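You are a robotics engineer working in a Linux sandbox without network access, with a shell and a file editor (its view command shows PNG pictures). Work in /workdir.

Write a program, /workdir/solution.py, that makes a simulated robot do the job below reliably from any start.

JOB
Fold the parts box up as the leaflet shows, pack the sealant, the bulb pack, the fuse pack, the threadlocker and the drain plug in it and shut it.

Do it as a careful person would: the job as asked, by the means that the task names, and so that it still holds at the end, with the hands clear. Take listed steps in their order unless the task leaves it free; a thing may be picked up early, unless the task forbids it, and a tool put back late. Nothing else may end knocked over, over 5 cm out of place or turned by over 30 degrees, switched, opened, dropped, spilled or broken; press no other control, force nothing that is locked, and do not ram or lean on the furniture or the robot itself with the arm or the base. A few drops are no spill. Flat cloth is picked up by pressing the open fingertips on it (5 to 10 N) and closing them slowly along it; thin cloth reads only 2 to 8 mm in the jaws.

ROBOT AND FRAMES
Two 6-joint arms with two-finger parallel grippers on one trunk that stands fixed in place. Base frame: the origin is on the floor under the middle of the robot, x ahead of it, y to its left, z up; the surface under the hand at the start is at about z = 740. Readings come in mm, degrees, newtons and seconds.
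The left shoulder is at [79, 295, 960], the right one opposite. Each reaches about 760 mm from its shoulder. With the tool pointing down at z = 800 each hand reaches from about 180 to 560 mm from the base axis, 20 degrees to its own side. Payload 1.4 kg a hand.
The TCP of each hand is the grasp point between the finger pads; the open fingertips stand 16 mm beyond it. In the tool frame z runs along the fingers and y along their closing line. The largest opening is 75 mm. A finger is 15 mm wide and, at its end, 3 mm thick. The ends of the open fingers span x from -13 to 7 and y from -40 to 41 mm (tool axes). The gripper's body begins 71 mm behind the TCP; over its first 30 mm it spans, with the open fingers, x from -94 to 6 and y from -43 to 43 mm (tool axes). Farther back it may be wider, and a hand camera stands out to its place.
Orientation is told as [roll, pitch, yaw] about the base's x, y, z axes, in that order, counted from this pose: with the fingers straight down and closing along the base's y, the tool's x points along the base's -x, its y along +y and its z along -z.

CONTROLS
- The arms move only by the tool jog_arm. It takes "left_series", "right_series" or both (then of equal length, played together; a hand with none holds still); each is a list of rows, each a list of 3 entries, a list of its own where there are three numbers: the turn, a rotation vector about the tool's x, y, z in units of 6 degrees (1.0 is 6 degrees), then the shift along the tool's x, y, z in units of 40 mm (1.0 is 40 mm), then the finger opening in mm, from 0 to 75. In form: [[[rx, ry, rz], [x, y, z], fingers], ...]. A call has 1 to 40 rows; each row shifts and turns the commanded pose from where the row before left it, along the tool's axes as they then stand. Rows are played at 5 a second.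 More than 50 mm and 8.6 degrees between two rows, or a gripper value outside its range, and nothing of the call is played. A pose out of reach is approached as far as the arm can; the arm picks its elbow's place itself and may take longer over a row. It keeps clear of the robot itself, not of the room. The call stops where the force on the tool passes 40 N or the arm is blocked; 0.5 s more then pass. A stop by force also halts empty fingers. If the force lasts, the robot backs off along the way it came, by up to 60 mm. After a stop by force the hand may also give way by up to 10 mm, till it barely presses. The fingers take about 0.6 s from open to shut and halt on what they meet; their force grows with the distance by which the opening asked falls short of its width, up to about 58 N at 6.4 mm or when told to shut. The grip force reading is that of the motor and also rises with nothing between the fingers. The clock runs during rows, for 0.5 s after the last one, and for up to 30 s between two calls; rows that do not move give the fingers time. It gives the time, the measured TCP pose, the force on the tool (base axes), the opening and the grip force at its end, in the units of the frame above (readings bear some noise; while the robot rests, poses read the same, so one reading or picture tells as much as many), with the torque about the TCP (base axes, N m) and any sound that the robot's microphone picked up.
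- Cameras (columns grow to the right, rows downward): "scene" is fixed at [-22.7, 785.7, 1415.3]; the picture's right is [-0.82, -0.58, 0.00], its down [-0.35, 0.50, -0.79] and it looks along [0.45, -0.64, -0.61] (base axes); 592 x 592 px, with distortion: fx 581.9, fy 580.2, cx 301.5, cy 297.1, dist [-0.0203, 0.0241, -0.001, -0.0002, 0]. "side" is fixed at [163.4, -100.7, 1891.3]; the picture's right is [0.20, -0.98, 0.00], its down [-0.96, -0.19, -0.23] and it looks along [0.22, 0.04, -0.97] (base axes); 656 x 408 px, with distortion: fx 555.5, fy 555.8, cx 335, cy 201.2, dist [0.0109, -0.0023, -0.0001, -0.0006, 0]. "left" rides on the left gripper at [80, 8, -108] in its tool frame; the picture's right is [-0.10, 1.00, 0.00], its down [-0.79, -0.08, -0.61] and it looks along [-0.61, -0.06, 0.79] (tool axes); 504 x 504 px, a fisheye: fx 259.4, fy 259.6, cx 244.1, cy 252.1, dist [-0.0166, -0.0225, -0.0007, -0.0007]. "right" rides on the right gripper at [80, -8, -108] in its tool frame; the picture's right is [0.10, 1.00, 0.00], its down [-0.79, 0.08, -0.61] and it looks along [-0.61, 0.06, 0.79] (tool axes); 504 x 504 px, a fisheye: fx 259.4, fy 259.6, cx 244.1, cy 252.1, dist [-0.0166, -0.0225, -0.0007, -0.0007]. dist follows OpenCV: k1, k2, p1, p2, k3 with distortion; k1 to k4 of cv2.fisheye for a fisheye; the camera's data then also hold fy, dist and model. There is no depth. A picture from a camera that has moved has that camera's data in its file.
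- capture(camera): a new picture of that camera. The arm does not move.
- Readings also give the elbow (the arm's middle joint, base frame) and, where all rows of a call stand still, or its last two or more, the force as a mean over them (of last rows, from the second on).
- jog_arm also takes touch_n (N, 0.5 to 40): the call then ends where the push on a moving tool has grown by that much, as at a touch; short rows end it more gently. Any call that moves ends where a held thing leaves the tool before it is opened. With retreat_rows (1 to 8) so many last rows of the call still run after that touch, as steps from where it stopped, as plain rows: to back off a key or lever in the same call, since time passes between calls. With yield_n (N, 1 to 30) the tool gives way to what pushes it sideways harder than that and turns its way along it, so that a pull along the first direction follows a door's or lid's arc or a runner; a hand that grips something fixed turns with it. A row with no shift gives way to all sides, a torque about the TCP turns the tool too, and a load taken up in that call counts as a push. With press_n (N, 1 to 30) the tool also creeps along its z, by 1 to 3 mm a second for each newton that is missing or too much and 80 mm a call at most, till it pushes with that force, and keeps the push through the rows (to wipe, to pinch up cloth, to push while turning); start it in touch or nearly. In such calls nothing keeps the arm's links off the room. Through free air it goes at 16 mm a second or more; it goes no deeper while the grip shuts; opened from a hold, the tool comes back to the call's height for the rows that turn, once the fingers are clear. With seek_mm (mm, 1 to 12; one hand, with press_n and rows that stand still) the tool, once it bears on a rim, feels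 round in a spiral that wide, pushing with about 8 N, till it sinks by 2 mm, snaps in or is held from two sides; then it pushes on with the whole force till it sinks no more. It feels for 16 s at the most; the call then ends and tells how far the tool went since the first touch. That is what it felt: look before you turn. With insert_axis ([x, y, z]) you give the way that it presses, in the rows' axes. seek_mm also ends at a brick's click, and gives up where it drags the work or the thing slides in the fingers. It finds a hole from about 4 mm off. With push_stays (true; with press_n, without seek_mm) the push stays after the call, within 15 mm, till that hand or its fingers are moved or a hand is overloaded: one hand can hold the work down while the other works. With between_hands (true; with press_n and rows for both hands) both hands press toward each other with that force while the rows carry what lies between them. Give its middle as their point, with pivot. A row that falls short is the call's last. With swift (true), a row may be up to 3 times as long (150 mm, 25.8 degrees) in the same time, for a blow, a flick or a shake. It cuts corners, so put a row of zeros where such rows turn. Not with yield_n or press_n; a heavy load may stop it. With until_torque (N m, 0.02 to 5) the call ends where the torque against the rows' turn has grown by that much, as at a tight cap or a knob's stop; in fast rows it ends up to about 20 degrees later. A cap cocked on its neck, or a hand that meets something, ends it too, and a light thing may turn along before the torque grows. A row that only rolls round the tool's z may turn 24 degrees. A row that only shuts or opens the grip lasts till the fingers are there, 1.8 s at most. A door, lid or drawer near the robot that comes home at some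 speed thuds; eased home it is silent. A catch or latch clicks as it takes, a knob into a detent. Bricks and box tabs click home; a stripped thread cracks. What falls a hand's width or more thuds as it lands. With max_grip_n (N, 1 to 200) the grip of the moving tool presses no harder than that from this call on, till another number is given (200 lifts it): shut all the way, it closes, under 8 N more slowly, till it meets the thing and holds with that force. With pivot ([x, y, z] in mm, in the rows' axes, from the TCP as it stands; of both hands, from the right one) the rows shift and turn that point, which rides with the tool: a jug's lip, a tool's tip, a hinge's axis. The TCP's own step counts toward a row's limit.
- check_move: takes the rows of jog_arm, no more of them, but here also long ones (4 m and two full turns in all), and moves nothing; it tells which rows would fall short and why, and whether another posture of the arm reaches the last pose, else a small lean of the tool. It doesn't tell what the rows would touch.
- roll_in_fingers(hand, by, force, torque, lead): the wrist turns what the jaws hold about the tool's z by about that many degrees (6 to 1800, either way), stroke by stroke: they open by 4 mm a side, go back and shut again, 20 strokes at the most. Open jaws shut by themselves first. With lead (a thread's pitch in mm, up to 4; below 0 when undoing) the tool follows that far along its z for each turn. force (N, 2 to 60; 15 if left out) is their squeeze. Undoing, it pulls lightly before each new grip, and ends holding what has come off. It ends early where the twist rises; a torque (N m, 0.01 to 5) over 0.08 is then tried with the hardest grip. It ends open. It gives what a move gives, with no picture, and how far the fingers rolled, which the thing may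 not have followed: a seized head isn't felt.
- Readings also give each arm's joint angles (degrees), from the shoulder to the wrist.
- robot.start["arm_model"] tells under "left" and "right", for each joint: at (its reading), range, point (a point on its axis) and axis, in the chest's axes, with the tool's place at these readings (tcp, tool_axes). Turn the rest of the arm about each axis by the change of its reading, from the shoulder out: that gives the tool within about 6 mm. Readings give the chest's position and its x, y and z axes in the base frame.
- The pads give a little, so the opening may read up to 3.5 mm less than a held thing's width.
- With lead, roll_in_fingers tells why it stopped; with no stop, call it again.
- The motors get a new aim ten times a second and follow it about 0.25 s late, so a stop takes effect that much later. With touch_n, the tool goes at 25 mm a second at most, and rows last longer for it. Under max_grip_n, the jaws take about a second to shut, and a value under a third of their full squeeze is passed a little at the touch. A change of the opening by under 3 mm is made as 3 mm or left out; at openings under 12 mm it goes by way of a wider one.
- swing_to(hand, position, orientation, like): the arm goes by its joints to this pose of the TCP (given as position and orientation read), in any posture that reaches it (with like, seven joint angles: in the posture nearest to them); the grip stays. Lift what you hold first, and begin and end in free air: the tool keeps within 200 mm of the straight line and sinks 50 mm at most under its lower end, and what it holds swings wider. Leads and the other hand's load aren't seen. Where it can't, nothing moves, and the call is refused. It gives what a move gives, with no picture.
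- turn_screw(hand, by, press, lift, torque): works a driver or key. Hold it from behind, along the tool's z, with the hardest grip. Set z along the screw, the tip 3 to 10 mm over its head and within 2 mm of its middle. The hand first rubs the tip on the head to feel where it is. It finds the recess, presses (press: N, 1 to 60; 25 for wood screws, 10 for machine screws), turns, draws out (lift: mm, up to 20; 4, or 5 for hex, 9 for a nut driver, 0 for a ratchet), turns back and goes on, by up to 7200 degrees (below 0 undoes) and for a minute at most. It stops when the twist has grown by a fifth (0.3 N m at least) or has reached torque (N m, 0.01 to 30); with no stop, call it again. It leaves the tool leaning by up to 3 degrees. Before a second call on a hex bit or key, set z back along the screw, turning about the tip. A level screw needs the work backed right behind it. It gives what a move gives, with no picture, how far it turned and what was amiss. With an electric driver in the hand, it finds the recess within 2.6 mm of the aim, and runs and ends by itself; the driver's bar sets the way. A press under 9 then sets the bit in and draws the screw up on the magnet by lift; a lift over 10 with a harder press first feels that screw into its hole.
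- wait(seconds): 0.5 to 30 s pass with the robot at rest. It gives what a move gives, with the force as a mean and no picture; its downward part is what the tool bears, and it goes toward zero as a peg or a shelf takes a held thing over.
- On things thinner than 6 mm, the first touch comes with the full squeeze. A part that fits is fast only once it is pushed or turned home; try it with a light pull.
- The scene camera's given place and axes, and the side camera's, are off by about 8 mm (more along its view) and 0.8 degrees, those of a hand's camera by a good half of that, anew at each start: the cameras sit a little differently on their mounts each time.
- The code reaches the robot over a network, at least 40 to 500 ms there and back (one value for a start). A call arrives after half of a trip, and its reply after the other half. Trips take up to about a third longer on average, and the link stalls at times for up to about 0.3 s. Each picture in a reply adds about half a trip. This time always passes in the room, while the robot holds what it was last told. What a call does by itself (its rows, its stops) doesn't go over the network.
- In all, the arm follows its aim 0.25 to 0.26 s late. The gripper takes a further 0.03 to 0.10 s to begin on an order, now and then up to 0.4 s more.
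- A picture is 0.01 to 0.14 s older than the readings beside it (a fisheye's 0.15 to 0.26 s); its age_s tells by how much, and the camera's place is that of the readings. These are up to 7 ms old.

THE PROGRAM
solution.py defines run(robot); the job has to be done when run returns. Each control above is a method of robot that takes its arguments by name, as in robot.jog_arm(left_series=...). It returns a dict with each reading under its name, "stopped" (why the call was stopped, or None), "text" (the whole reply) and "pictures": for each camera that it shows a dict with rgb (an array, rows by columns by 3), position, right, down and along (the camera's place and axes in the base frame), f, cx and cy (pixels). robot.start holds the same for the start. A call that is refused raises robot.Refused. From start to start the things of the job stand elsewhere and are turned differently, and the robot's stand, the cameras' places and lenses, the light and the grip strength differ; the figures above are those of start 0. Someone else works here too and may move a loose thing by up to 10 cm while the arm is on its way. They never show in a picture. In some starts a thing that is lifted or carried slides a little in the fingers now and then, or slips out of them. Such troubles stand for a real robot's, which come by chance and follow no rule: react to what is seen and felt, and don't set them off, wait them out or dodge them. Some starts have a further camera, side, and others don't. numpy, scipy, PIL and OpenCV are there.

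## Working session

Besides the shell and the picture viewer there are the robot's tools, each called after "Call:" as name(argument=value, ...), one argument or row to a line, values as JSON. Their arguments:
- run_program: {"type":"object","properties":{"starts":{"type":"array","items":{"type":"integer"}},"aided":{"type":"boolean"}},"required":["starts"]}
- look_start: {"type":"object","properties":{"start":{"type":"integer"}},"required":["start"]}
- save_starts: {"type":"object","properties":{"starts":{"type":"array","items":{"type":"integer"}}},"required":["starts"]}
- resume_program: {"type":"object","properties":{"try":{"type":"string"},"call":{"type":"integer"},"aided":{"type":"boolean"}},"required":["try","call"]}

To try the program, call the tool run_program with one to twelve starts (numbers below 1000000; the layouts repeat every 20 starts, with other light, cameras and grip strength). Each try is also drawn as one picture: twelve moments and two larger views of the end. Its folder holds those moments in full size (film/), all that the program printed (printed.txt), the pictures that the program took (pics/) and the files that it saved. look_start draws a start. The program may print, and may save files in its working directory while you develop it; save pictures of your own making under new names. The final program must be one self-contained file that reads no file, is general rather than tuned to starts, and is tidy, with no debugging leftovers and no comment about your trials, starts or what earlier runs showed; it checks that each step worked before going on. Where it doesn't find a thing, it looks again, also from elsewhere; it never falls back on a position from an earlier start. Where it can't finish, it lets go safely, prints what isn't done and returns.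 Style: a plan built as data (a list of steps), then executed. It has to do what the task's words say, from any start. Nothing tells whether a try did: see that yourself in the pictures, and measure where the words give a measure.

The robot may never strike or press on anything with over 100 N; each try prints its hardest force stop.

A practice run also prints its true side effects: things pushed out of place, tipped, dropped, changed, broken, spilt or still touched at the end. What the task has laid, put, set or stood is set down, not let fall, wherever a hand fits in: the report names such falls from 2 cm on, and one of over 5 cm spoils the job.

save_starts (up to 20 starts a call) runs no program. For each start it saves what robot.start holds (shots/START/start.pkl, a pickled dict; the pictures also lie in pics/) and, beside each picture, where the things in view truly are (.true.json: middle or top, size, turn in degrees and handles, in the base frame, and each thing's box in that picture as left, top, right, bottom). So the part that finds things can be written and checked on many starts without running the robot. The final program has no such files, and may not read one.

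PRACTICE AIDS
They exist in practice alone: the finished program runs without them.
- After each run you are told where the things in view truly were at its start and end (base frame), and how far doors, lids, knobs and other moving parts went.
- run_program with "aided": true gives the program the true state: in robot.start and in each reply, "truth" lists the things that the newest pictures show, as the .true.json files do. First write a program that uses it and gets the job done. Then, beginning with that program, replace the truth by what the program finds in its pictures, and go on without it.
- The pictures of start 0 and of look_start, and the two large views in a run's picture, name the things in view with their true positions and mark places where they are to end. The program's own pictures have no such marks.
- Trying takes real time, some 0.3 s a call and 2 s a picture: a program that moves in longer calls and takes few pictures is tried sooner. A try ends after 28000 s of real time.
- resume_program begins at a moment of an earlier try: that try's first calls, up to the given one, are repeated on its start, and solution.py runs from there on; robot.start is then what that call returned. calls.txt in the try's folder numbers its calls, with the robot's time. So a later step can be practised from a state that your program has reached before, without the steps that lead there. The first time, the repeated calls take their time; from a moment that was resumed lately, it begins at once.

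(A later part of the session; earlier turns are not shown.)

Call:
run_program(
  starts=[2],
  aided=true,
)

```text
start 2: the program ran to its end; ended at 61 s after 41 calls; force stops 0; side effects: none; picture: runs/065_start2/film.png
truly, at the start (base frame, mm): parts box middle [470.0, -123.0, 741.0], turned 19.0 degrees; sealant middle [541.0, -396.0, 751.0], turned 0.0 degrees; parts box inside top [469.0, -122.0, 743.0], turned 19.0 degrees; bulb pack middle [395.0, -419.0, 751.0], turned 130.0 degrees; fuse pack middle [648.0, -480.0, 749.0], turned -171.0 degrees; threadlocker middle [433.0, 400.0, 750.0], turned 143.0 degrees; drain plug middle [523.0, 240.0, 751.0], turned -11.0 degrees; parts box lid flap middle [371.0, 170.0, 741.0], turned to 0.0 degrees (shut 90.0, open 0.0); parts box left front ear middle [383.0, -266.0, 741.0], turned to -0.0 degrees (shut 90.0, open 0.0); parts box lid middle [402.0, 77.0, 741.0], turned to 0.0 degrees (shut 90.0, open 0.0); parts box right lid wing middle [513.0, 118.0, 741.0], turned to 0.0 degrees (shut 90.0, open 0.0); parts box left lid wing middle [290.0, 43.0, 741.0], turned to 0.0 degrees (shut 90.0, open 0.0); parts box inner wall middle [523.0, -282.0, 741.0], turned to -0.0 degrees (shut 90.0, open 0.0)
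truly, at the end (base frame, mm): parts box middle [470.0, -123.0, 741.0], turned 19.0 degrees; sealant middle [541.0, -396.0, 751.0], turned 0.0 degrees; parts box inside top [469.0, -122.0, 743.0], turned 19.0 degrees; bulb pack middle [395.0, -419.0, 751.0], turned 130.0 degrees; fuse pack middle [648.0, -480.0, 749.0], turned -171.0 degrees; threadlocker middle [433.0, 400.0, 750.0], turned 143.0 degrees; drain plug middle [523.0, 240.0, 751.0], turned -11.0 degrees; parts box left front ear middle [383.0, -266.0, 741.0], turned to -0.0 degrees (shut 90.0, open 0.0); parts box left side middle [348.0, -164.0, 741.0], turned to 0.0 degrees (shut 90.0, open 0.0); parts box lid flap middle [371.0, 170.0, 741.0], turned to 0.0 degrees (shut 90.0, open 0.0); parts box wall top middle [514.0, -254.0, 741.0], turned to -0.0 degrees (shut 90.0, open 0.0); parts box front wall middle [504.0, -226.0, 741.0], turned to -0.0 degrees (shut 90.0, open 0.0); parts box inner wall middle [523.0, -282.0, 741.0], turned to -0.0 degrees (shut 90.0, open 0.0); parts box lid middle [402.0, 77.0, 741.0], turned to 0.0 degrees (shut 90.0, open 0.0); parts box left back ear middle [314.0, -62.0, 741.0], turned to 0.0 degrees (shut 90.0, open 0.0); parts box right lid wing middle [513.0, 118.0, 741.0], turned to 0.0 degrees (shut 90.0, open 0.0)
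truly, parts that move: parts box lid flap turns from 90 (shut) to 0 (open) degrees: 0 at the start, 0 to 0 on the way, 0 at the end; parts box left front ear turns from 90 (shut) to 0 (open) degrees: -0 at the start, -0 to -0 on the way, -0 at the end; parts box lid turns from 90 (shut) to 0 (open) degrees: 0 at the start, 0 to 0 on the way, 0 at the end; parts box right lid wing turns from 90 (shut) to 0 (open) degrees: 0 at the start, 0 to 0 on the way, 0 at the end; parts box left lid wing turns from 90 (shut) to 0 (open) degrees: 0 at the start, 0 to 0 on the way, 0 at the end; parts box inner wall turns from 90 (shut) to 0 (open) degrees: -0 at the start, -0 to -0 on the way, -0 at the end; parts box back wall turns from 90 (shut) to 0 (open) degrees: -0 at the start, -0 to -0 on the way, -0 at the end; parts box left back ear turns from 90 (shut) to 0 (open) degrees: 0 at the start, 0 to 0 on the way, 0 at the end
first left [-0.1 -0.7 -0.4] [ 0.1  0.1 -0.2]
first right [-0.8 -1.2 -0.1] [-0.1  0.1  0.2]
clock: 16.8
left_position: [336.1, 299.7, 919.5]
left_orientation: [-0.2, -1.5, -0.3]
left_contact_force: [-0.2, -0.1, 0.4]
left_moment: [-0.03, -0.05, -0.06]
left_grip_width: 14.3
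left_finger_force: 0.0
left_joint angles: [0.0, 10.5, 0.0, 106.7, 61.2, 89.8, -0.3]
left_elbow: [128.0, 300.0, 1219.9]
right_position: [202.9, -100.8, 816.1]
right_orientation: [0.7, 0.3, 90.1]
right_contact_force: [2.8, 2.3, 0.4]
right_moment: [-0.04, 0.07, 0.07]
right_grip_width: 13.7
right_finger_force: 0.1
right_joint angles: [59.3, 15.1, 0.0, 127.7, 37.8, 89.6, -30.8]
right_elbow: [105.0, -223.9, 1215.0]
right joints allow a turn about the tool's z of: [160.0, -10.0]
chest position: [0.0, 0.0, 960.0]
chest axes: [[1.0, 0.0, 0.0], [0.0, 1.0, 0.0], [0.0, 0.0, 1.0]]
['stopped', 'text', 'clock', 'left_position', 'left_orientation', 'left_contact_force', 'left_moment', 'left_grip_width', 'left_finger_force', 'left_joint angles', 'left_elbow', 'right_position', 'right_orientation', 'right_contact_force', 'right_moment', 'right_grip_width', 'right_finger_force', 'right_joint angles', 'right_elbow', "right joints allow a turn about the tool's z of", 'chest position', 'chest axes', 'truth', 'pictures']
[ 202.9 -100.8  816.1] [205. -99. 816.]
kept left [-1.1 -0.4 -1.1] [ 0.   0.1 -0.1]
kept right [-0.6  0.1  0.2] [-0.1  0.1  0. ]
[] [266.  -98.4 816.7]
through left [-0.1 -0.  -0.8] [ 0.1  0.  -0. ]
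through right [-0.2 -0.4  1. ] [ 0.  -0.   0.1]
0.7999999999999972 [0.5 0.  0.2]
0.7000000000000028 [ 0.  -0.4  0. ]
swung left [-0.4 -0.5 -0.2] [ 0.1  0.1 -0.1]
swung right [-0.1  0.8 -0.5] [ 0.   0.2 -0. ]
```

```bash
cd /workdir; sed -i 's/(205,-100,800)/(165,-100,800)/; s/(270,240,205,240,270)/(270,240,205,165,205,240,270)/; s/print(r\[.text.\]\[:900\]);print(\[k for k in r\]);/print([l for l in r["text"].split("\\n") if "row" in l or "command" in l]);/' solution.py
```

```text
(no output)
```

Call:
run_program(
  starts=[2],
  aided=true,
)

```text
start 2: the program ran to its end; ended at 62 s after 41 calls; force stops 0; side effects: none; picture: runs/066_start2/film.png
truly, at the start (base frame, mm): parts box middle [470.0, -123.0, 741.0], turned 19.0 degrees; sealant middle [541.0, -396.0, 751.0], turned 0.0 degrees; parts box inside top [469.0, -122.0, 743.0], turned 19.0 degrees; bulb pack middle [395.0, -419.0, 751.0], turned 130.0 degrees; fuse pack middle [648.0, -480.0, 749.0], turned -171.0 degrees; threadlocker middle [433.0, 400.0, 750.0], turned 143.0 degrees; drain plug middle [523.0, 240.0, 751.0], turned -11.0 degrees; parts box lid flap middle [371.0, 170.0, 741.0], turned to 0.0 degrees (shut 90.0, open 0.0); parts box left front ear middle [383.0, -266.0, 741.0], turned to -0.0 degrees (shut 90.0, open 0.0); parts box lid middle [402.0, 77.0, 741.0], turned to 0.0 degrees (shut 90.0, open 0.0); parts box right lid wing middle [513.0, 118.0, 741.0], turned to 0.0 degrees (shut 90.0, open 0.0); parts box left lid wing middle [290.0, 43.0, 741.0], turned to 0.0 degrees (shut 90.0, open 0.0); parts box inner wall middle [523.0, -282.0, 741.0], turned to -0.0 degrees (shut 90.0, open 0.0)
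truly, at the end (base frame, mm): parts box middle [470.0, -123.0, 741.0], turned 19.0 degrees; sealant middle [541.0, -396.0, 751.0], turned 0.0 degrees; parts box inside top [469.0, -122.0, 743.0], turned 19.0 degrees; bulb pack middle [395.0, -419.0, 751.0], turned 130.0 degrees; fuse pack middle [648.0, -480.0, 749.0], turned -171.0 degrees; threadlocker middle [433.0, 400.0, 750.0], turned 143.0 degrees; drain plug middle [523.0, 240.0, 751.0], turned -11.0 degrees; parts box left front ear middle [383.0, -266.0, 741.0], turned to -0.0 degrees (shut 90.0, open 0.0); parts box left side middle [348.0, -164.0, 741.0], turned to 0.0 degrees (shut 90.0, open 0.0); parts box lid flap middle [371.0, 170.0, 741.0], turned to 0.0 degrees (shut 90.0, open 0.0); parts box wall top middle [514.0, -254.0, 741.0], turned to -0.0 degrees (shut 90.0, open 0.0); parts box front wall middle [504.0, -226.0, 741.0], turned to -0.0 degrees (shut 90.0, open 0.0); parts box inner wall middle [523.0, -282.0, 741.0], turned to -0.0 degrees (shut 90.0, open 0.0); parts box lid middle [402.0, 77.0, 741.0], turned to 0.0 degrees (shut 90.0, open 0.0); parts box left back ear middle [314.0, -62.0, 741.0], turned to 0.0 degrees (shut 90.0, open 0.0); parts box right lid wing middle [513.0, 118.0, 741.0], turned to 0.0 degrees (shut 90.0, open 0.0)
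truly, parts that move: parts box lid flap turns from 90 (shut) to 0 (open) degrees: 0 at the start, 0 to 0 on the way, 0 at the end; parts box left front ear turns from 90 (shut) to 0 (open) degrees: -0 at the start, -0 to -0 on the way, -0 at the end; parts box lid turns from 90 (shut) to 0 (open) degrees: 0 at the start, 0 to 0 on the way, 0 at the end; parts box right lid wing turns from 90 (shut) to 0 (open) degrees: 0 at the start, 0 to 0 on the way, 0 at the end; parts box left lid wing turns from 90 (shut) to 0 (open) degrees: 0 at the start, 0 to 0 on the way, 0 at the end; parts box inner wall turns from 90 (shut) to 0 (open) degrees: -0 at the start, -0 to -0 on the way, -0 at the end; parts box back wall turns from 90 (shut) to 0 (open) degrees: -0 at the start, -0 to -0 on the way, -0 at the end; parts box left back ear turns from 90 (shut) to 0 (open) degrees: 0 at the start, 0 to 0 on the way, 0 at the end
first left [-0.1 -0.7 -0.4] [ 0.1  0.1 -0.2]
first right [-0.8 -1.2 -0.1] [-0.1  0.1  0.2]
["right hand out of reach, approached as far as the arm can: row 5 (row 5: the arm would meet the robot's body; short by 26.0 mm and 0.0 degrees)"]
[ 190.5 -100.9  816.4] [165. -99. 816.]
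kept left [-0.9 -0.4 -1.2] [ 0.1  0.  -0.1]
kept right [26.7 -0.7 -1.6] [ 0.   0.2 -0.1]
[] [298.2 -98.  815.9]
through left [-0.2 -0.7 -0.3] [-0.1 -0.  -0.1]
through right [29.4 -1.1 -0.5] [0.  0.3 0.1]
0.7999999999999972 [0.4 0.3 0.2]
0.7000000000000028 [ 0.3 -0.1  0.3]
swung left [-0.2 -0.3  0.1] [ 0.1  0.  -0.1]
swung right [-0.5  0.3 -0.7] [ 0.   0.4 -0. ]
```

```bash
cd /workdir/dev; python lg.py 064_start0 110 119; python lg.py 064_start0 278 306; python lg.py 064_start0 256 306 pics 520 >/dev/null
```

```text
110 cap r true [376, -38] 0 est [374.5 -37.9 740.1] {}
111 go_to:1073 l 25 [-45.  374.2 199.4] [-45.1 360.7 199.4] miss [-2, -1, -1] F [0, -1, -1] w 13.5 0.0   
112 approach:1181 r 28 [ -17.6 -125.9   36.3] [ -17.5 -199.5   39.6] miss [-3, 0, -2] F [0, 0, 2] w 73.7 0.1   
113 cap r true [376, -38] 0 est [373.7 -38.3 739.7] {}
114 break_crease:1335 r 2 [ -17.6 -126.3   11.1] [ -17.6 -199.9   14.4] miss [-3, -1, -1] F [1, 0, 2] w 73.7 0.0   
115 break_crease:1336 r 6 [ -24.2 -129.4   -2.5] [ -24.1 -203.1   -4.4] miss [-10, -4, -5] F [-1, 2, 30] w 73.7 0.0   
116 break_crease:1337 r 5 [ -22.2 -130.1   -1.6] [ -21.7 -195.4   -3.5] miss [-8, -5, -4] F [-2, -4, 27] w 65.3 10.3   
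117 break_crease:1338 r 18 [ -20.3 -136.6    2.8] [ -20.2 -165.3   39.3] miss [-6, -6, -6] F [-2, -9, 24] w 46.4 13.9   
118 break_crease:1339 r 15 [ -16.  -125.3   50.5] [ -15.7 -181.7   98.7] miss [-2, -1, -2] F [3, 4, -2] w 74.2 0.0   
119 cap r true [380, -23] -1 est [376.9 -25.5 739.5] {'IW': 22, 'WT': 2}
278 cap r true [382, -23] 0 est [381.7 -24.6 740.7] {'flap': 19, 'IW': 24, 'WT': 2, 'NWi': 17, 'FWi': 15, 'FW': 51, 'NFE': 88}
279 approach:1181 r 16 [  -1.9 -175.3  102.1] [  -1.8 -210.9   66.6] miss [-2, -1, 0] F [-4, 3, 1] w 50.2 0.1   
280 cap r true [382, -23] 0 est [380.  -24.  740.5] {'flap': 19, 'IW': 24, 'WT': 2, 'NWi': 17, 'FWi': 15, 'FW': 51, 'NFE': 88}
281 roll_front:1457 r 3 [  -4.5 -143.7   78.9] [  -4.4 -178.9   43.2] miss [-4, 0, 0] F [2, -2, 1] w 50.2 0.1   
282 roll_front:1458 r 7 [  -8.1 -111.8   81.1] [  -8.2 -127.4   64.9] miss [-8, 4, -2] F [0, -1, -1] w 22.4 0.1   
283 roll_front:1458 r 1 [  -0.9 -114.1   83.8] [  -1.  -129.9   67.9] miss [-1, 1, 1] F [-1, 0, -1] w 22.4 0.1   
284 roll_front:1458 r 3 [  0.7 -97.9  87.1] [   1.  -125.2   60.2] miss [1, 0, 1] F [2, -1, 1] w 38.3 0.1   
285 roll_front:1458 r 3 [  0.8 -80.8  85.2] [   1.1 -118.6   47.8] miss [1, -1, 0] F [1, -2, 3] w 53.2 0.2   
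286 roll_front:1458 r 4 [  1.3 -66.2  79.4] [  0.8 -92.3  53.5] miss [1, -2, -2] F [2, -4, 0] w 36.7 0.1   
287 roll_front:1458 r 3 [  1.6 -47.1  78.9] [  1.9 -80.2  48.3] miss [2, 2, 5] F [-2, -5, 3] w 45.1 0.1   
288 roll_front:1458 r 1 [  1.5 -46.9  78.1] [  1.7 -80.3  47.4] miss [2, 2, 4] F [-4, -4, 5] w 45.4 0.9   
289 roll_front:1458 r 3 [  1.9 -44.   67.6] [  2.  -80.3  45.8] miss [2, 3, 3] F [-5, -6, 4] w 42.4 0.0   
290 roll_front:1458 r 1 [  1.2 -44.   66.9] [  1.3 -80.5  45.2] miss [1, 3, 2] F [2, -2, 6] w 42.4 0.3   
291 roll_front:1458 r 3 [  1.4 -45.6  55. ] [  1.7 -80.3  43. ] miss [2, 2, 1] F [-4, -5, 5] w 36.7 1.7   
292 roll_front:1458 r 3 [  1.5 -47.4  47. ] [  1.6 -80.6  42.3] miss [2, 2, 2] F [-3, -5, 6] w 33.5 1.4   
293 roll_front:1458 r 2 [  1.8 -51.2  43.5] [  1.8 -81.1  41.6] miss [2, 2, 8] F [-5, -5, 10] w 30.0 5.4   
294 roll_front:1458 r 1 [  1.9 -52.1  41.7] [  1.8 -81.4  40.1] miss [2, 1, 6] F [2, -1, 12] w 29.4 2.2   
295 roll_front:1458 r 2 [  1.4 -58.1  38.6] [  1.4 -82.1  38.5] miss [1, 1, 12] F [-3, -3, 17] w 24.0 15.2   
296 roll_front:1458 r 1 [  1.2 -58.8  32.6] [  1.2 -82.3  32.6] miss [1, 1, 6] F [1, -1, 20] w 23.5 7.0   
297 roll_front:1459 r 7 [ -3.2 -45.3   2.8] [ -3.2 -85.7   5.5] miss [-3, 5, -3] F [-3, -3, 5] w 40.5 4.9   
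298 hook_tabs:1470 r 5 [ -3.2 -44.6   3.1] [ -3.2 -84.    5.6] miss [-3, 6, -2] F [0, -1, 0] w 39.4 20.9   
299 hook_tabs:1471 r 5 [ -2.3 -52.8   2.9] [ -2.4 -84.8   4.9] miss [-2, 6, -2] F [2, 4, 0] w 32.1 57.0   
300 hook_tabs:1472 r 2 [ -1.7 -53.    3.5] [ -1.7 -85.1   4.3] miss [-2, 9, -5] F [5, 7, 1] w 32.1 12.4   
301 hook_tabs:1474 r 4 [ -3.7 -51.4   4.6] [ -3.7 -83.7   7.8] miss [-4, 13, -2] F [-1, -2, 5] w 32.4 13.0   
302 hook_tabs:1474 r 3 [ -3.6 -51.3   8.8] [ -3.8 -84.3  14.5] miss [-4, 15, 4] F [-4, -6, 8] w 33.5 15.1   
303 hook_tabs:1474 r 3 [ -3.5 -51.2  12.3] [ -3.6 -85.8  20.6] miss [-4, 17, 9] F [-3, -5, 11] w 35.6 15.6   
304 hook_tabs:1475 r 6 [ -4.5 -51.5  12.8] [  -4.4 -101.5   12.5] miss [-4, -1, -1] F [4, 4, -2] w 50.0 1.0   
305 hook_tabs:1476 r 6 [ -3.7 -52.9  84.9] [  -3.6 -102.6   84.6] miss [-4, -2, 0] F [-1, -1, -1] w 49.7 0.1   
306 cap r true [382, -24] 0 est [383.  -24.  740.1] {'IW': 77, 'WT': 12, 'flap': 19, 'FW': 52, 'NFE': 88, 'FFE': 87, 'NWi': 17, 'FWi': 15}
```

View /workdir/v/m.png

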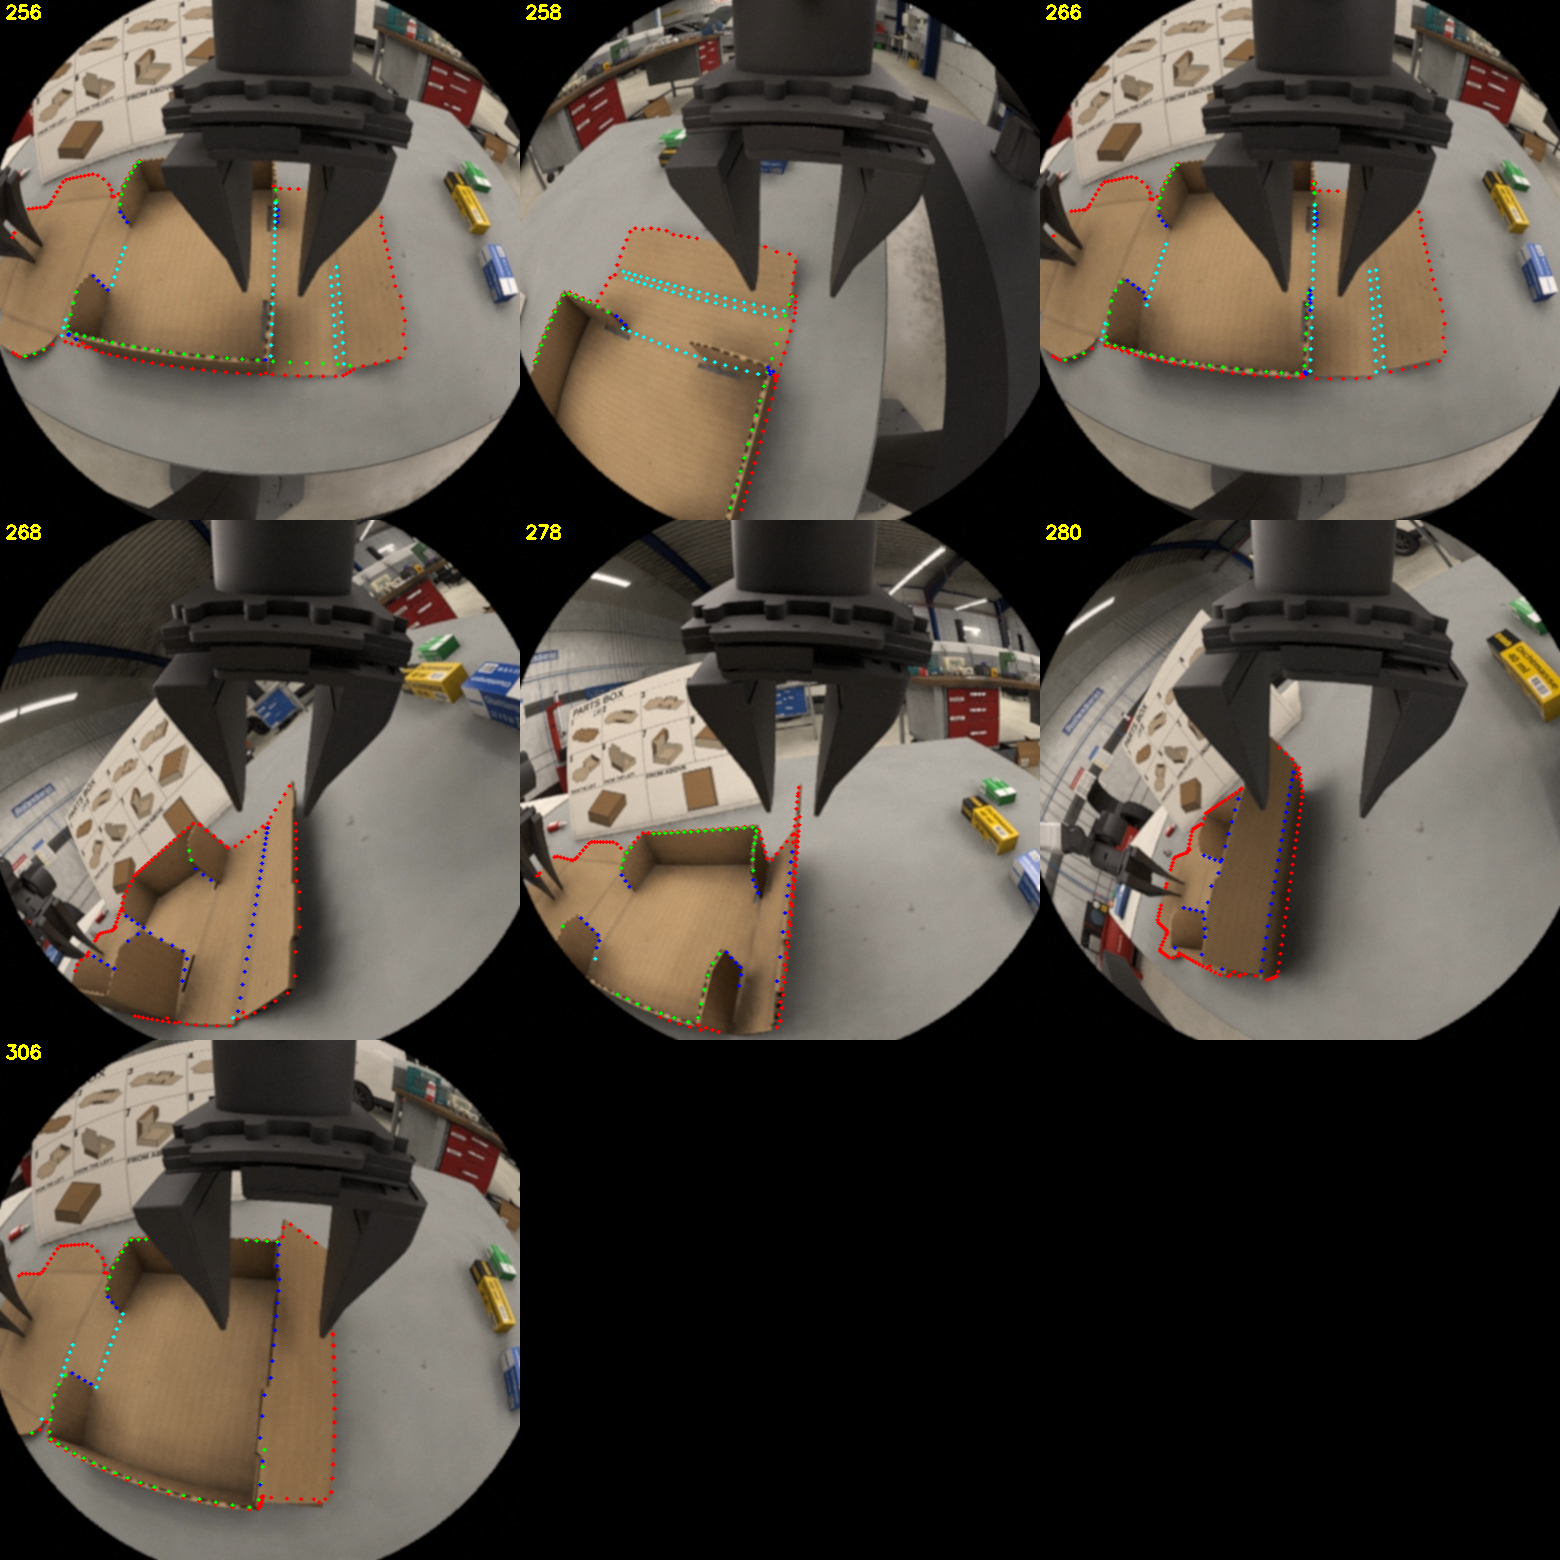

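```bash
cd /workdir/dev; python lg.py 064_start0 150 161 | cut -c1-150; python lg.py 064_start0 188 202| cut -c1-150; python lg.py 064_start0 247 256| cut -c1-150
```

```text
150 approach:1181 r 20 [104.  -50.7  57. ] [159.6 -50.4  57.3] miss [-3, 0, 1] F [-4, -1, 1] w 55.6 0.0   
151 cap r true [378, -21] -1 est [377.7 -20.7 740.5] {'FS': 17, 'WT': 2}
152 approach:1186 r 1 [103.3 -51.6  56.6] [158.9 -51.4  56.7] miss [-3, -1, 1] F [-5, -1, -1] w 55.6 0.1   
153 fold_over:1368 r 4 [102.8 -50.5   9.9] [158.4 -50.2  10. ] miss [-4, 0, 1] F [4, 1, 2] w 55.6 0.1   
154 fold_over:1369 r 13 [ 41.4 -50.9  38.9] [ 97.3 -50.7  38.3] miss [-6, -1, -1] F [5, -1, 3] w 55.9 1.6   
155 fold_over:1371 r 2 [ 37.6 -51.4  37.6] [ 93.5 -51.2  38. ] miss [-1, -1, -2] F [9, 0, 0] w 55.9 2.0   
156 fold_over:1371 r 2 [ 30.  -51.1  34.3] [ 85.9 -51.3  34.7] miss [1, -1, -2] F [6, 0, 2] w 55.9 1.8   
157 fold_over:1371 r 2 [ 23.5 -51.1  30.4] [ 79.4 -51.3  30.9] miss [2, -1, 0] F [7, 1, 2] w 55.9 0.9   
158 fold_over:1373 r 7 [  7.8 -54.5  17.3] [ 64.  -54.9  16.2] miss [-6, -4, -4] F [8, 0, 22] w 56.2 2.7   
160 fold_over:1376 r 19 [ 58.9 -51.4  82.5] [114.5 -51.4  82.5] miss [-3, -1, -1] F [0, 1, -2] w 55.6 0.1   
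161 cap r true [378, -22] -1 est [379.4 -21.6 740.6] {'FFE': -39, 'FS': 95, 'FBE': -42, 'WT': 2}
188 approach:1181 r 22 [-164.3  -52.    56.9] [-90.4 -49.1  54.1] miss [-2, -1, 0] F [2, 1, 0] w 74.0 0.0   
189 cap r true [377, -22] -1 est [375.5 -22.3 739.7] {'NS': 15, 'FS': 95, 'FBE': -42}
190 fold_over:1368 r 4 [-166.8  -52.8    9.7] [-92.9 -49.8   6.4] miss [-5, -2, 0] F [0, 0, 5] w 74.0 0.0   
191 fold_over:1369 r 12 [-124.8  -54.6   42.5] [-50.5 -51.9  33.8] miss [-22, -4, 0] F [-12, -2, 4] w 74.8 4.1   
192 fold_over:1371 r 2 [-120.   -54.6   43.2] [-46.3 -51.8  33. ] miss [-26, -4, 0] F [-12, -2, 6] w 74.5 3.8   
193 fold_over:1371 r 2 [-78.8 -51.7  36.6] [ -4.3 -49.7  38.2] miss [16, -2, 0] F [-7, -2, 1] w 74.5 2.1   
194 fold_over:1371 r 1 [-80.7 -50.1  37.4] [ -6.5 -48.   38.5] miss [14, 0, 0] F [0, 0, 0] w 74.2 1.8   
195 fold_over:1371 r 2 [-81.9 -50.5  37. ] [ -7.8 -48.3  34.9] miss [3, 0, 1] F [-6, -2, 4] w 74.2 1.3   
196 fold_over:1371 r 2 [-86.7 -49.8  29.6] [-12.8 -46.7  23.8] miss [-9, 1, -2] F [-8, -2, 4] w 74.2 1.6   
197 fold_over:1371 r 1 [-85.6 -50.1  29.5] [-11.7 -47.3  24.1] miss [-8, 0, -2] F [-1, 1, 2] w 74.2 1.8   
198 fold_over:1371 r 1 [-84.9 -50.3  29.3] [-10.7 -47.3  24.1] miss [-7, 0, -2] F [1, 2, -1] w 74.5 2.4   
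199 fold_over:1373 r 7 [-73.5 -51.7  19.5] [  0.9 -49.   15.7] miss [-3, -1, -1] F [-10, 1, 20] w 74.5 3.2   
201 fold_over:1376 r 17 [-118.9  -51.8   84.5] [-45.  -49.3  81.7] miss [-1, -1, 1] F [0, -1, -2] w 74.0 0.1   
202 cap r true [380, -23] -1 est [378.6 -22.7 739.6] {'NFE': -20, 'NS': 89, 'NBE': -20, 'FS': 95, 'FBE': -42}
247 approach:1181 r 28 [ -89.2 -108.8   87.4] [-146.3 -115.9   87.9] miss [-4, -2, -2] F [2, 2, 1] w 57.5 0.2   
248 cap r true [380, -23] -1 est [378.6 -22.7 738.9] {'flap': 19, 'NFE': -20, 'NWi': 17, 'FWi': 15, 'NS': 90, 'IW': 22}
249 fold_ear:1396 r 4 [ -89.4 -108.6   32.9] [-146.4 -115.6   33.2] miss [-5, -2, -2] F [0, -1, 2] w 57.5 0.1   
250 fold_ear:1397 r 4 [ -98.  -113.9   33.4] [-111.4 -115.5   33. ] miss [-6, -3, -2] F [-2, 1, 1] w 13.5 0.2   
251 fold_ear:1399 r 5 [ -97.9 -114.2   34.1] [-100.3 -114.5   34. ] miss [0, -2, -1] F [-1, -1, 1] w 2.4 24.6   
252 fold_ear:1400 r 34 [-87.6 -46.1  34.6] [-85.5 -47.2  34.7] miss [0, 2, -1] F [3, 4, 0] w 2.4 24.4   
253 fold_ear:1402 r 17 [-65.8 -80.5  32.5] [-65.9 -82.9  32.5] miss [-1, -1, 1] F [-5, -3, 2] w 2.4 25.6   
254 fold_ear:1404 r 2 [-65.7 -68.   31.4] [-67.4 -94.5  31.5] miss [-2, -1, 0] F [-3, -1, 0] w 26.5 0.0   
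255 fold_ear:1405 r 5 [-66.8 -69.6  86.4] [-68.5 -96.   86.6] miss [-3, -2, 0] F [0, 0, -1] w 26.5 0.0   
256 cap r true [380, -23] -1 est [378.1 -24.2 739.7] {'flap': 19, 'NFE': 86, 'NS': 90, 'NWi': 17, 'FWi': 15}
```

```bash
cd /workdir; cat > dev/ed.py <<'E'
import glob
def sub(part,a,b,n=1):
    p=glob.glob(f'/workdir/src/{part}_*.py')[0] if not part.startswith('/') else part;s=open(p).read()
    assert s.count(a)>=1,(part,a[:60]);assert n is None or s.count(a)==n,(part,s.count(a),a[:60])
    open(p,'w').write(s.replace(a,b))
def cut(part,a,z,b):
    """replaces from a up to (not including) z"""
    p=glob.glob(f'/workdir/src/{part}_*.py')[0] if not part.startswith('/') else part;s=open(p).read()
    i=s.index(a);j=s.index(z,i+1);open(p,'w').write(s[:i]+b+s[j:])
E
cd dev; python - <<'E'
from ed import *
cut('p4','    def play(self','    def move(self','''    def play(self, queues, **options):
        """Plays up to 40 commands an arm. Gives why it was cut short, if it was."""
        series = {arm.name + "_series": [arm.row(*command) for command in queue] for arm, queue in queues.items()}
        try:
            reply = self.robot.jog_arm(**series, **options)
            short = next((str(reply[key]) for key in reply if "out of reach" in key), None)
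        except self.robot.Refused as refusal:
            reply, short = self.robot.wait(seconds=0.5), str(refusal)
        self.note(reply)
        if reply["stopped"]:                            # the robot now aims both arms at where they are
            pressing = {arm: arm.sent for arm in self.arms.values() if arm not in queues and arm.lean.any()}
            for arm in self.arms.values():
                arm.sent = read_pose(reply, arm.name)
            for arm, wanted in pressing.items():
                self.play({arm: arm.way_back(wanted, arm.opening)})
        elif short:
            for arm in queues:
                self.aim_anew(arm, reply)
        return reply["stopped"] or short

    def aim_anew(self, arm, reply):
        """Has the robot aim an arm at where it is, so that the next rows start from a known pose."""
        arm.sent = read_pose(reply, arm.name)
        with suppress(self.robot.Refused):
            self.robot.swing_to(hand=arm.name, position=reply[arm.name + "_position"],
                                orientation=reply[arm.name + "_orientation"])

''')
sub('p1','from collections import namedtuple\n','from collections import namedtuple\nfrom contextlib import suppress\n')
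# curl
sub('p2','HINGED = [name for name in PANELS if name != "floor"]','HINGED = [name for name in PANELS if name not in ("floor", "wall top")]')
cut('p2','def panel_frames','def inside_outline','''def panel_frames(angles):
    """For each panel, the move from its place in the flat blank to its place at these fold angles.

    The inner wall's angle counts from the front wall; the narrow wall top between them takes a share of it.
    """
    top = np.interp(angles["inner wall"], (15, 90, 155, 180), (0, 12, 25, 88))
    angles = angles | {"wall top": top, "inner wall": angles["inner wall"] - top}
    frames = {"floor": np.eye(4)}
    for name, panel in list(PANELS.items())[1:]:
        frames[name] = frames[panel.parent] @ about(panel.hinge, fold_axis(name), angles[name])
    return frames


''')
cut('p2','    @property\n    def curl','    def frames','')
sub('p2','angles or dict.fromkeys(HINGED, 0.0)','angles or dict(FLAT)')
sub('p2','if name not in ("floor", "wall top")]\n','if name not in ("floor", "wall top")]\nFLAT = dict.fromkeys(HINGED, 0.0)\n')
cut('p6','        top = np.interp(curl','    def raise_front','''        return apply(panel_frames(FLAT | {"front wall": wall, "inner wall": curl})["inner wall"], (0, -141.3 - along, 0))

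''')
sub('p6','self.box.curl','self.box.angles["inner wall"]',2)
sub('p6','dict.fromkeys(HINGED, 0) | {"back','FLAT | {"back')
# search over whole box
cut('p3','def carried_by','def placed','')
sub('p3','def visible_edges(frames, view, panels=None):','def visible_edges(frames, view):')
cut('p3','    chosen = np.isin','    along = np.cross(Z, out)','    panel, joined, middle, out = RIM_PANEL, RIM_JOINED, RIM_POINT, RIM_OUT\n')
sub('p3','def edge_score(box, view, panels=None, reach=2):','def edge_score(box, view, reach=2):')
sub('p3','visible_edges(frames, view, panels)','visible_edges(frames, view)')
sub('p3',', view, carried_by(name))',', view)')
sub('p5','fit.doubt[name] > 5','fit.doubt[name] > 8')
# slide
cut('p6','        for _ in range(3):\n            shift, yaw','        for arm in spots:\n            arm.aim = ','''        shift, yaw = (self.station - self.box.pose)[:3, 3], heading(self.station @ inverse(self.box.pose))
        shares, paths = np.linspace(0, 1, int(max(norm(shift) / 7, abs(yaw) / 1.5)) + 2), {}
        for arm in spots:
            poses = [shifted(about(self.box.pose[:3, 3], Z, yaw * share) @ arm.aim, shift * share) for share in shares]
            force = press * (0.35 * unit((poses[1] - poses[0])[:3, 3]) - Z)
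            easing = [Way(poses[-1], None, force * share, HEEL) for share in np.linspace(0.9, 0.2, 8)]
            paths[arm] = [Way(pose, None, force, HEEL) for pose in poses] + easing
        before = [apply(arm.pose, HEEL) * (1, 1, 0) for arm in spots]
        self.hands.move(paths, step=20, still=1)
        after = [apply(arm.pose, HEEL) * (1, 1, 0) for arm in spots]
        yaw = math.degrees(math.asin(np.cross(unit(before[1] - before[0]), unit(after[1] - after[0]))[2]))
        self.box.pose = shifted(about(before[0], Z, yaw) @ self.box.pose, after[0] - before[0])
''')
sub('p6','def slide_to_station(self, press=10):\n        """Both hands press on the card and slide it over the table."""','def slide_to_station(self, press=13):\n        """Both hands press on the card and slide it over the table. The soft arms catch up as the press eases."""')
# crack
sub('p6','angle=45, reach=None, press=27):','angle=45, press=27, inward=0.14):')
sub('p6','''        span = (reach or panel.length) + 9
''','''        behind = 16 if name == "inner wall" else 9      # the wall top is too narrow to press on
        span = panel.length + behind
''')
sub('p6','along - 9 * out + Z','along - behind * out + Z')
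sub('p6','-force * (Z + out / 7), at)','-force * (Z + inward * out), at)')
# fold over
sub('p6','''        def behind(angle, push=0, gap=1.4):
            c, s = cos_sin(angle)
            return tip(radius * c + gap * s, radius * s - gap * c, push, min(160, 1.25 * angle - 22.5))
''','''        def behind(angle, push=0, gap=1.4):
            (c, s), lever = cos_sin(angle), np.interp(angle, (120, 150), (radius, max(radius, length - 14)))
            return tip(lever * c + gap * s, lever * s - gap * c, push, min(160, 1.25 * angle - 22.5))

        def felt():
            spot = apply(inverse(self.box.pose) @ arm.pose, tip(0, 0).at) - hinge
            return math.degrees(math.atan2(spot[2], spot @ out)) % 360
''')
sub('p6','''                                   for share in (0.3, 0.6, 1)), step=4, still=2)
''','''                                   for share in (0.3, 0.6, 1)), step=4, still=2)
            for more in (4, 8):
                if felt() < peak - 1:
                    self.bench.move(arm, behind(peak, press + more), still=2)
''')
cut('p8','    Fold("break the crease of the inner wall"','    crack("front", "far side"','    crack("front", "inner wall", along=-20, yaw=0, pitch=15, angle=54),\n')
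sub('p8','yaw=-90, angle=42)','yaw=-90, angle=42, inward=0.25)')
sub('p8','yaw=90, angle=42)','yaw=90, angle=42, inward=0.27)')
sub('p8','peak=156, press=21','peak=156, press=19')
sub('p8','{name: 86}, end)','{name: 90}, end)')
sub('p8','ROLLED = {"front wall": (20, 100), "wall top": (0, 100), "inner wall": (0, 100)}','ROLLED = {"front wall": (20, 100), "inner wall": (0, 185)}')
sub('p8','"curl": 160','"inner wall": 160',2)
sub('p8','"inner wall": (-10, 45)','"inner wall": (0, 60)')
cut('p8','        angles = self.bench.box.angles |','\n    def work','        return all(self.bench.box.angles[name] >= least for name, least in step.least.items())\n')
sub('p6','+ 104, 374, 390)','+ 104, 378, 390)')
sub('/workdir/dev/lib.py',"            got[n]=t['now']\n    return got","            got[n]=t['now']\n    w=got.pop('wall top',None)\n    if 'inner wall' in got: got['inner wall']+=w if w is not None else np.interp(got['inner wall'],(20,77,88),(0,12,88))\n    return got")
sub('/workdir/dev/dry2.py',"'wall top':8,'inner wall':16},'roll_front':dict.fromkeys([*ROLLED,'far side','near side'],90)","'inner wall':24},'roll_front':dict.fromkeys([*ROLLED,'far side','near side'],90)|{'inner wall':180}")
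E
cat > re1.py <<'E'
"""re1.py run calls... : redo sees_box on logged pictures"""
from lg import *
import time
def redo(L,i,spans=None,truthful=False):
    n,k,r=L[i];b=Bench.__new__(Bench);B=k['before'];A=dict(B.angles)
    if 'wall top' in A: A['inner wall']+=A.pop('wall top')
    b.box=Box(B.pose,A);T=Box(B.pose);got=truth_into(T,r.get('truth',[]));spans=spans or k['spans']
    if truthful: A.update({n:v for n,v in got.items() if n not in spans})
    t=time.time();ok=b.sees_box(view_at(L[i]),spans)
    print(i,ok,round(time.time()-t,1),r1(b.box.pose[:2,3]-T.pose[:2,3]),*[f"{short(n)}{b.box.angles[n]:.0f}({got.get(n,999):.0f})" for n in spans])
if __name__=='__main__':
    L=load2(sys.argv[1])
    for i in (map(int,sys.argv[2:]) if sys.argv[2:] else [i for i in L if L[i][1].get('spans')]):
        sp=L[i][1]['spans']
        if 'wall top' in sp: sp=ROLLED if len(sp)>1 else {'inner wall':(-2,50)}
        redo(L,i,sp)
E
python re1.py 064_start0 | head -24
```

```text
119 True 0.3 [-3, -3] IW26(25)
127 True 0.5 [1, -1] FS20(17)
136 True 0.5 [0, 0] FWi16(15)
144 True 0.5 [-7, 1] flap20(19)
161 True 3.3 [2, 1] FS97(95) FFE-38(-39) FBE-39(-42)
172 True 0.5 [-4, -2] NWi21(17)
181 True 0.5 [-3, -1] NS19(15)
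202 True 2.0 [-1, 0] NS90(89) NFE-19(-20) NBE-21(-20)
219 True 2.5 [0, -3] FBE87(86) FS93(92)
229 True 1.9 [-1, -2] NBE88(87) NS90(90)
246 True 1.9 [0, 0] FFE87(86) FS94(92)
256 True 1.9 [-3, -2] NFE88(86) NS82(90)
266 True 1.6 [-4, -2] NFE90(88) NS85(82)
278 True 1.1 [0, -1] FW50(51) IW28(26)
306 True 2.1 [1, 1] FW50(52) IW90(89)
308 True 2.0 [1, 2] FW51(52) IW90(89)
310 True 2.2 [3, -2] FW52(999) IW92(89)
337 False 3.2 [0, -5] FW50(45) IW31(121)
339 False 2.8 [-29, -32] FW50(38) IW31(126)
343 True 2.2 [2, -2] FW40(999) IW105(170)
352 False 2.4 [31, -9] FW50(41) IW31(104)
354 False 2.4 [31, -9] FW50(999) IW31(104)
356 False 2.1 [-12, 22] FW50(41) IW31(104)
372 False 2.1 [-32, -43] FW50(999) IW31(79)
```

```bash
cd /workdir/dev; python - <<'E'
from ed import *
sub('p5','leeway = {name: 2 for','leeway = {name: 3 for')
sub('p8','{name: (-60, 120), f"{end} side": (70, 115)}','{name: (-60, 120)}')
cut('p8','    def has_kept','    def work','''    def has_kept(self, step):
        """Measures the creases of a step; if they fall short, once more from above."""
        arm, self.unmeasured = self.folder.arms[step.hand], step.spans
        try:
            for again in (False, True):
                if again:
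                    self.bench.look_down_on_box(arm)
                self.bench.measure(arm, step.spans)
                self.unmeasured = {}
                if all(self.bench.box.angles[name] >= least for name, least in step.least.items()):
                    return True
        except Trouble as trouble:
            print(f"After trying to {step.title}: {trouble}.")
        return False

''')
sub('p8','''        self.holder, self.hold = None, None

    def look_round''','''        self.holder, self.hold = None, None
        self.unmeasured = {}                            # creases that have been worked on but not seen since

    def look_round''')
sub('p8','''        self.folder.station = self.folder.stations.get''','''        if self.unmeasured:
            raise Trouble("it is not known how the box stands")
        self.folder.station = self.folder.stations.get''')
E
cat > /workdir/solution.py <<'E'
import sys; sys.path.insert(0,'/workdir/dev')
from dj import *
def run(robot): dev_run(robot)
E
timeout 300 python dry2.py 0 | tail -5
```

```text
  draw thre [590, 493] [533, 472]
  carry thre l 18 0 [533, 472] -> [429, -33]
  carry drai l 18 0 [500, 430] -> [328, -17]
  tight left shut_lid 1551 {'box': (-11, '')}
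  robot 938 cpu 26
```

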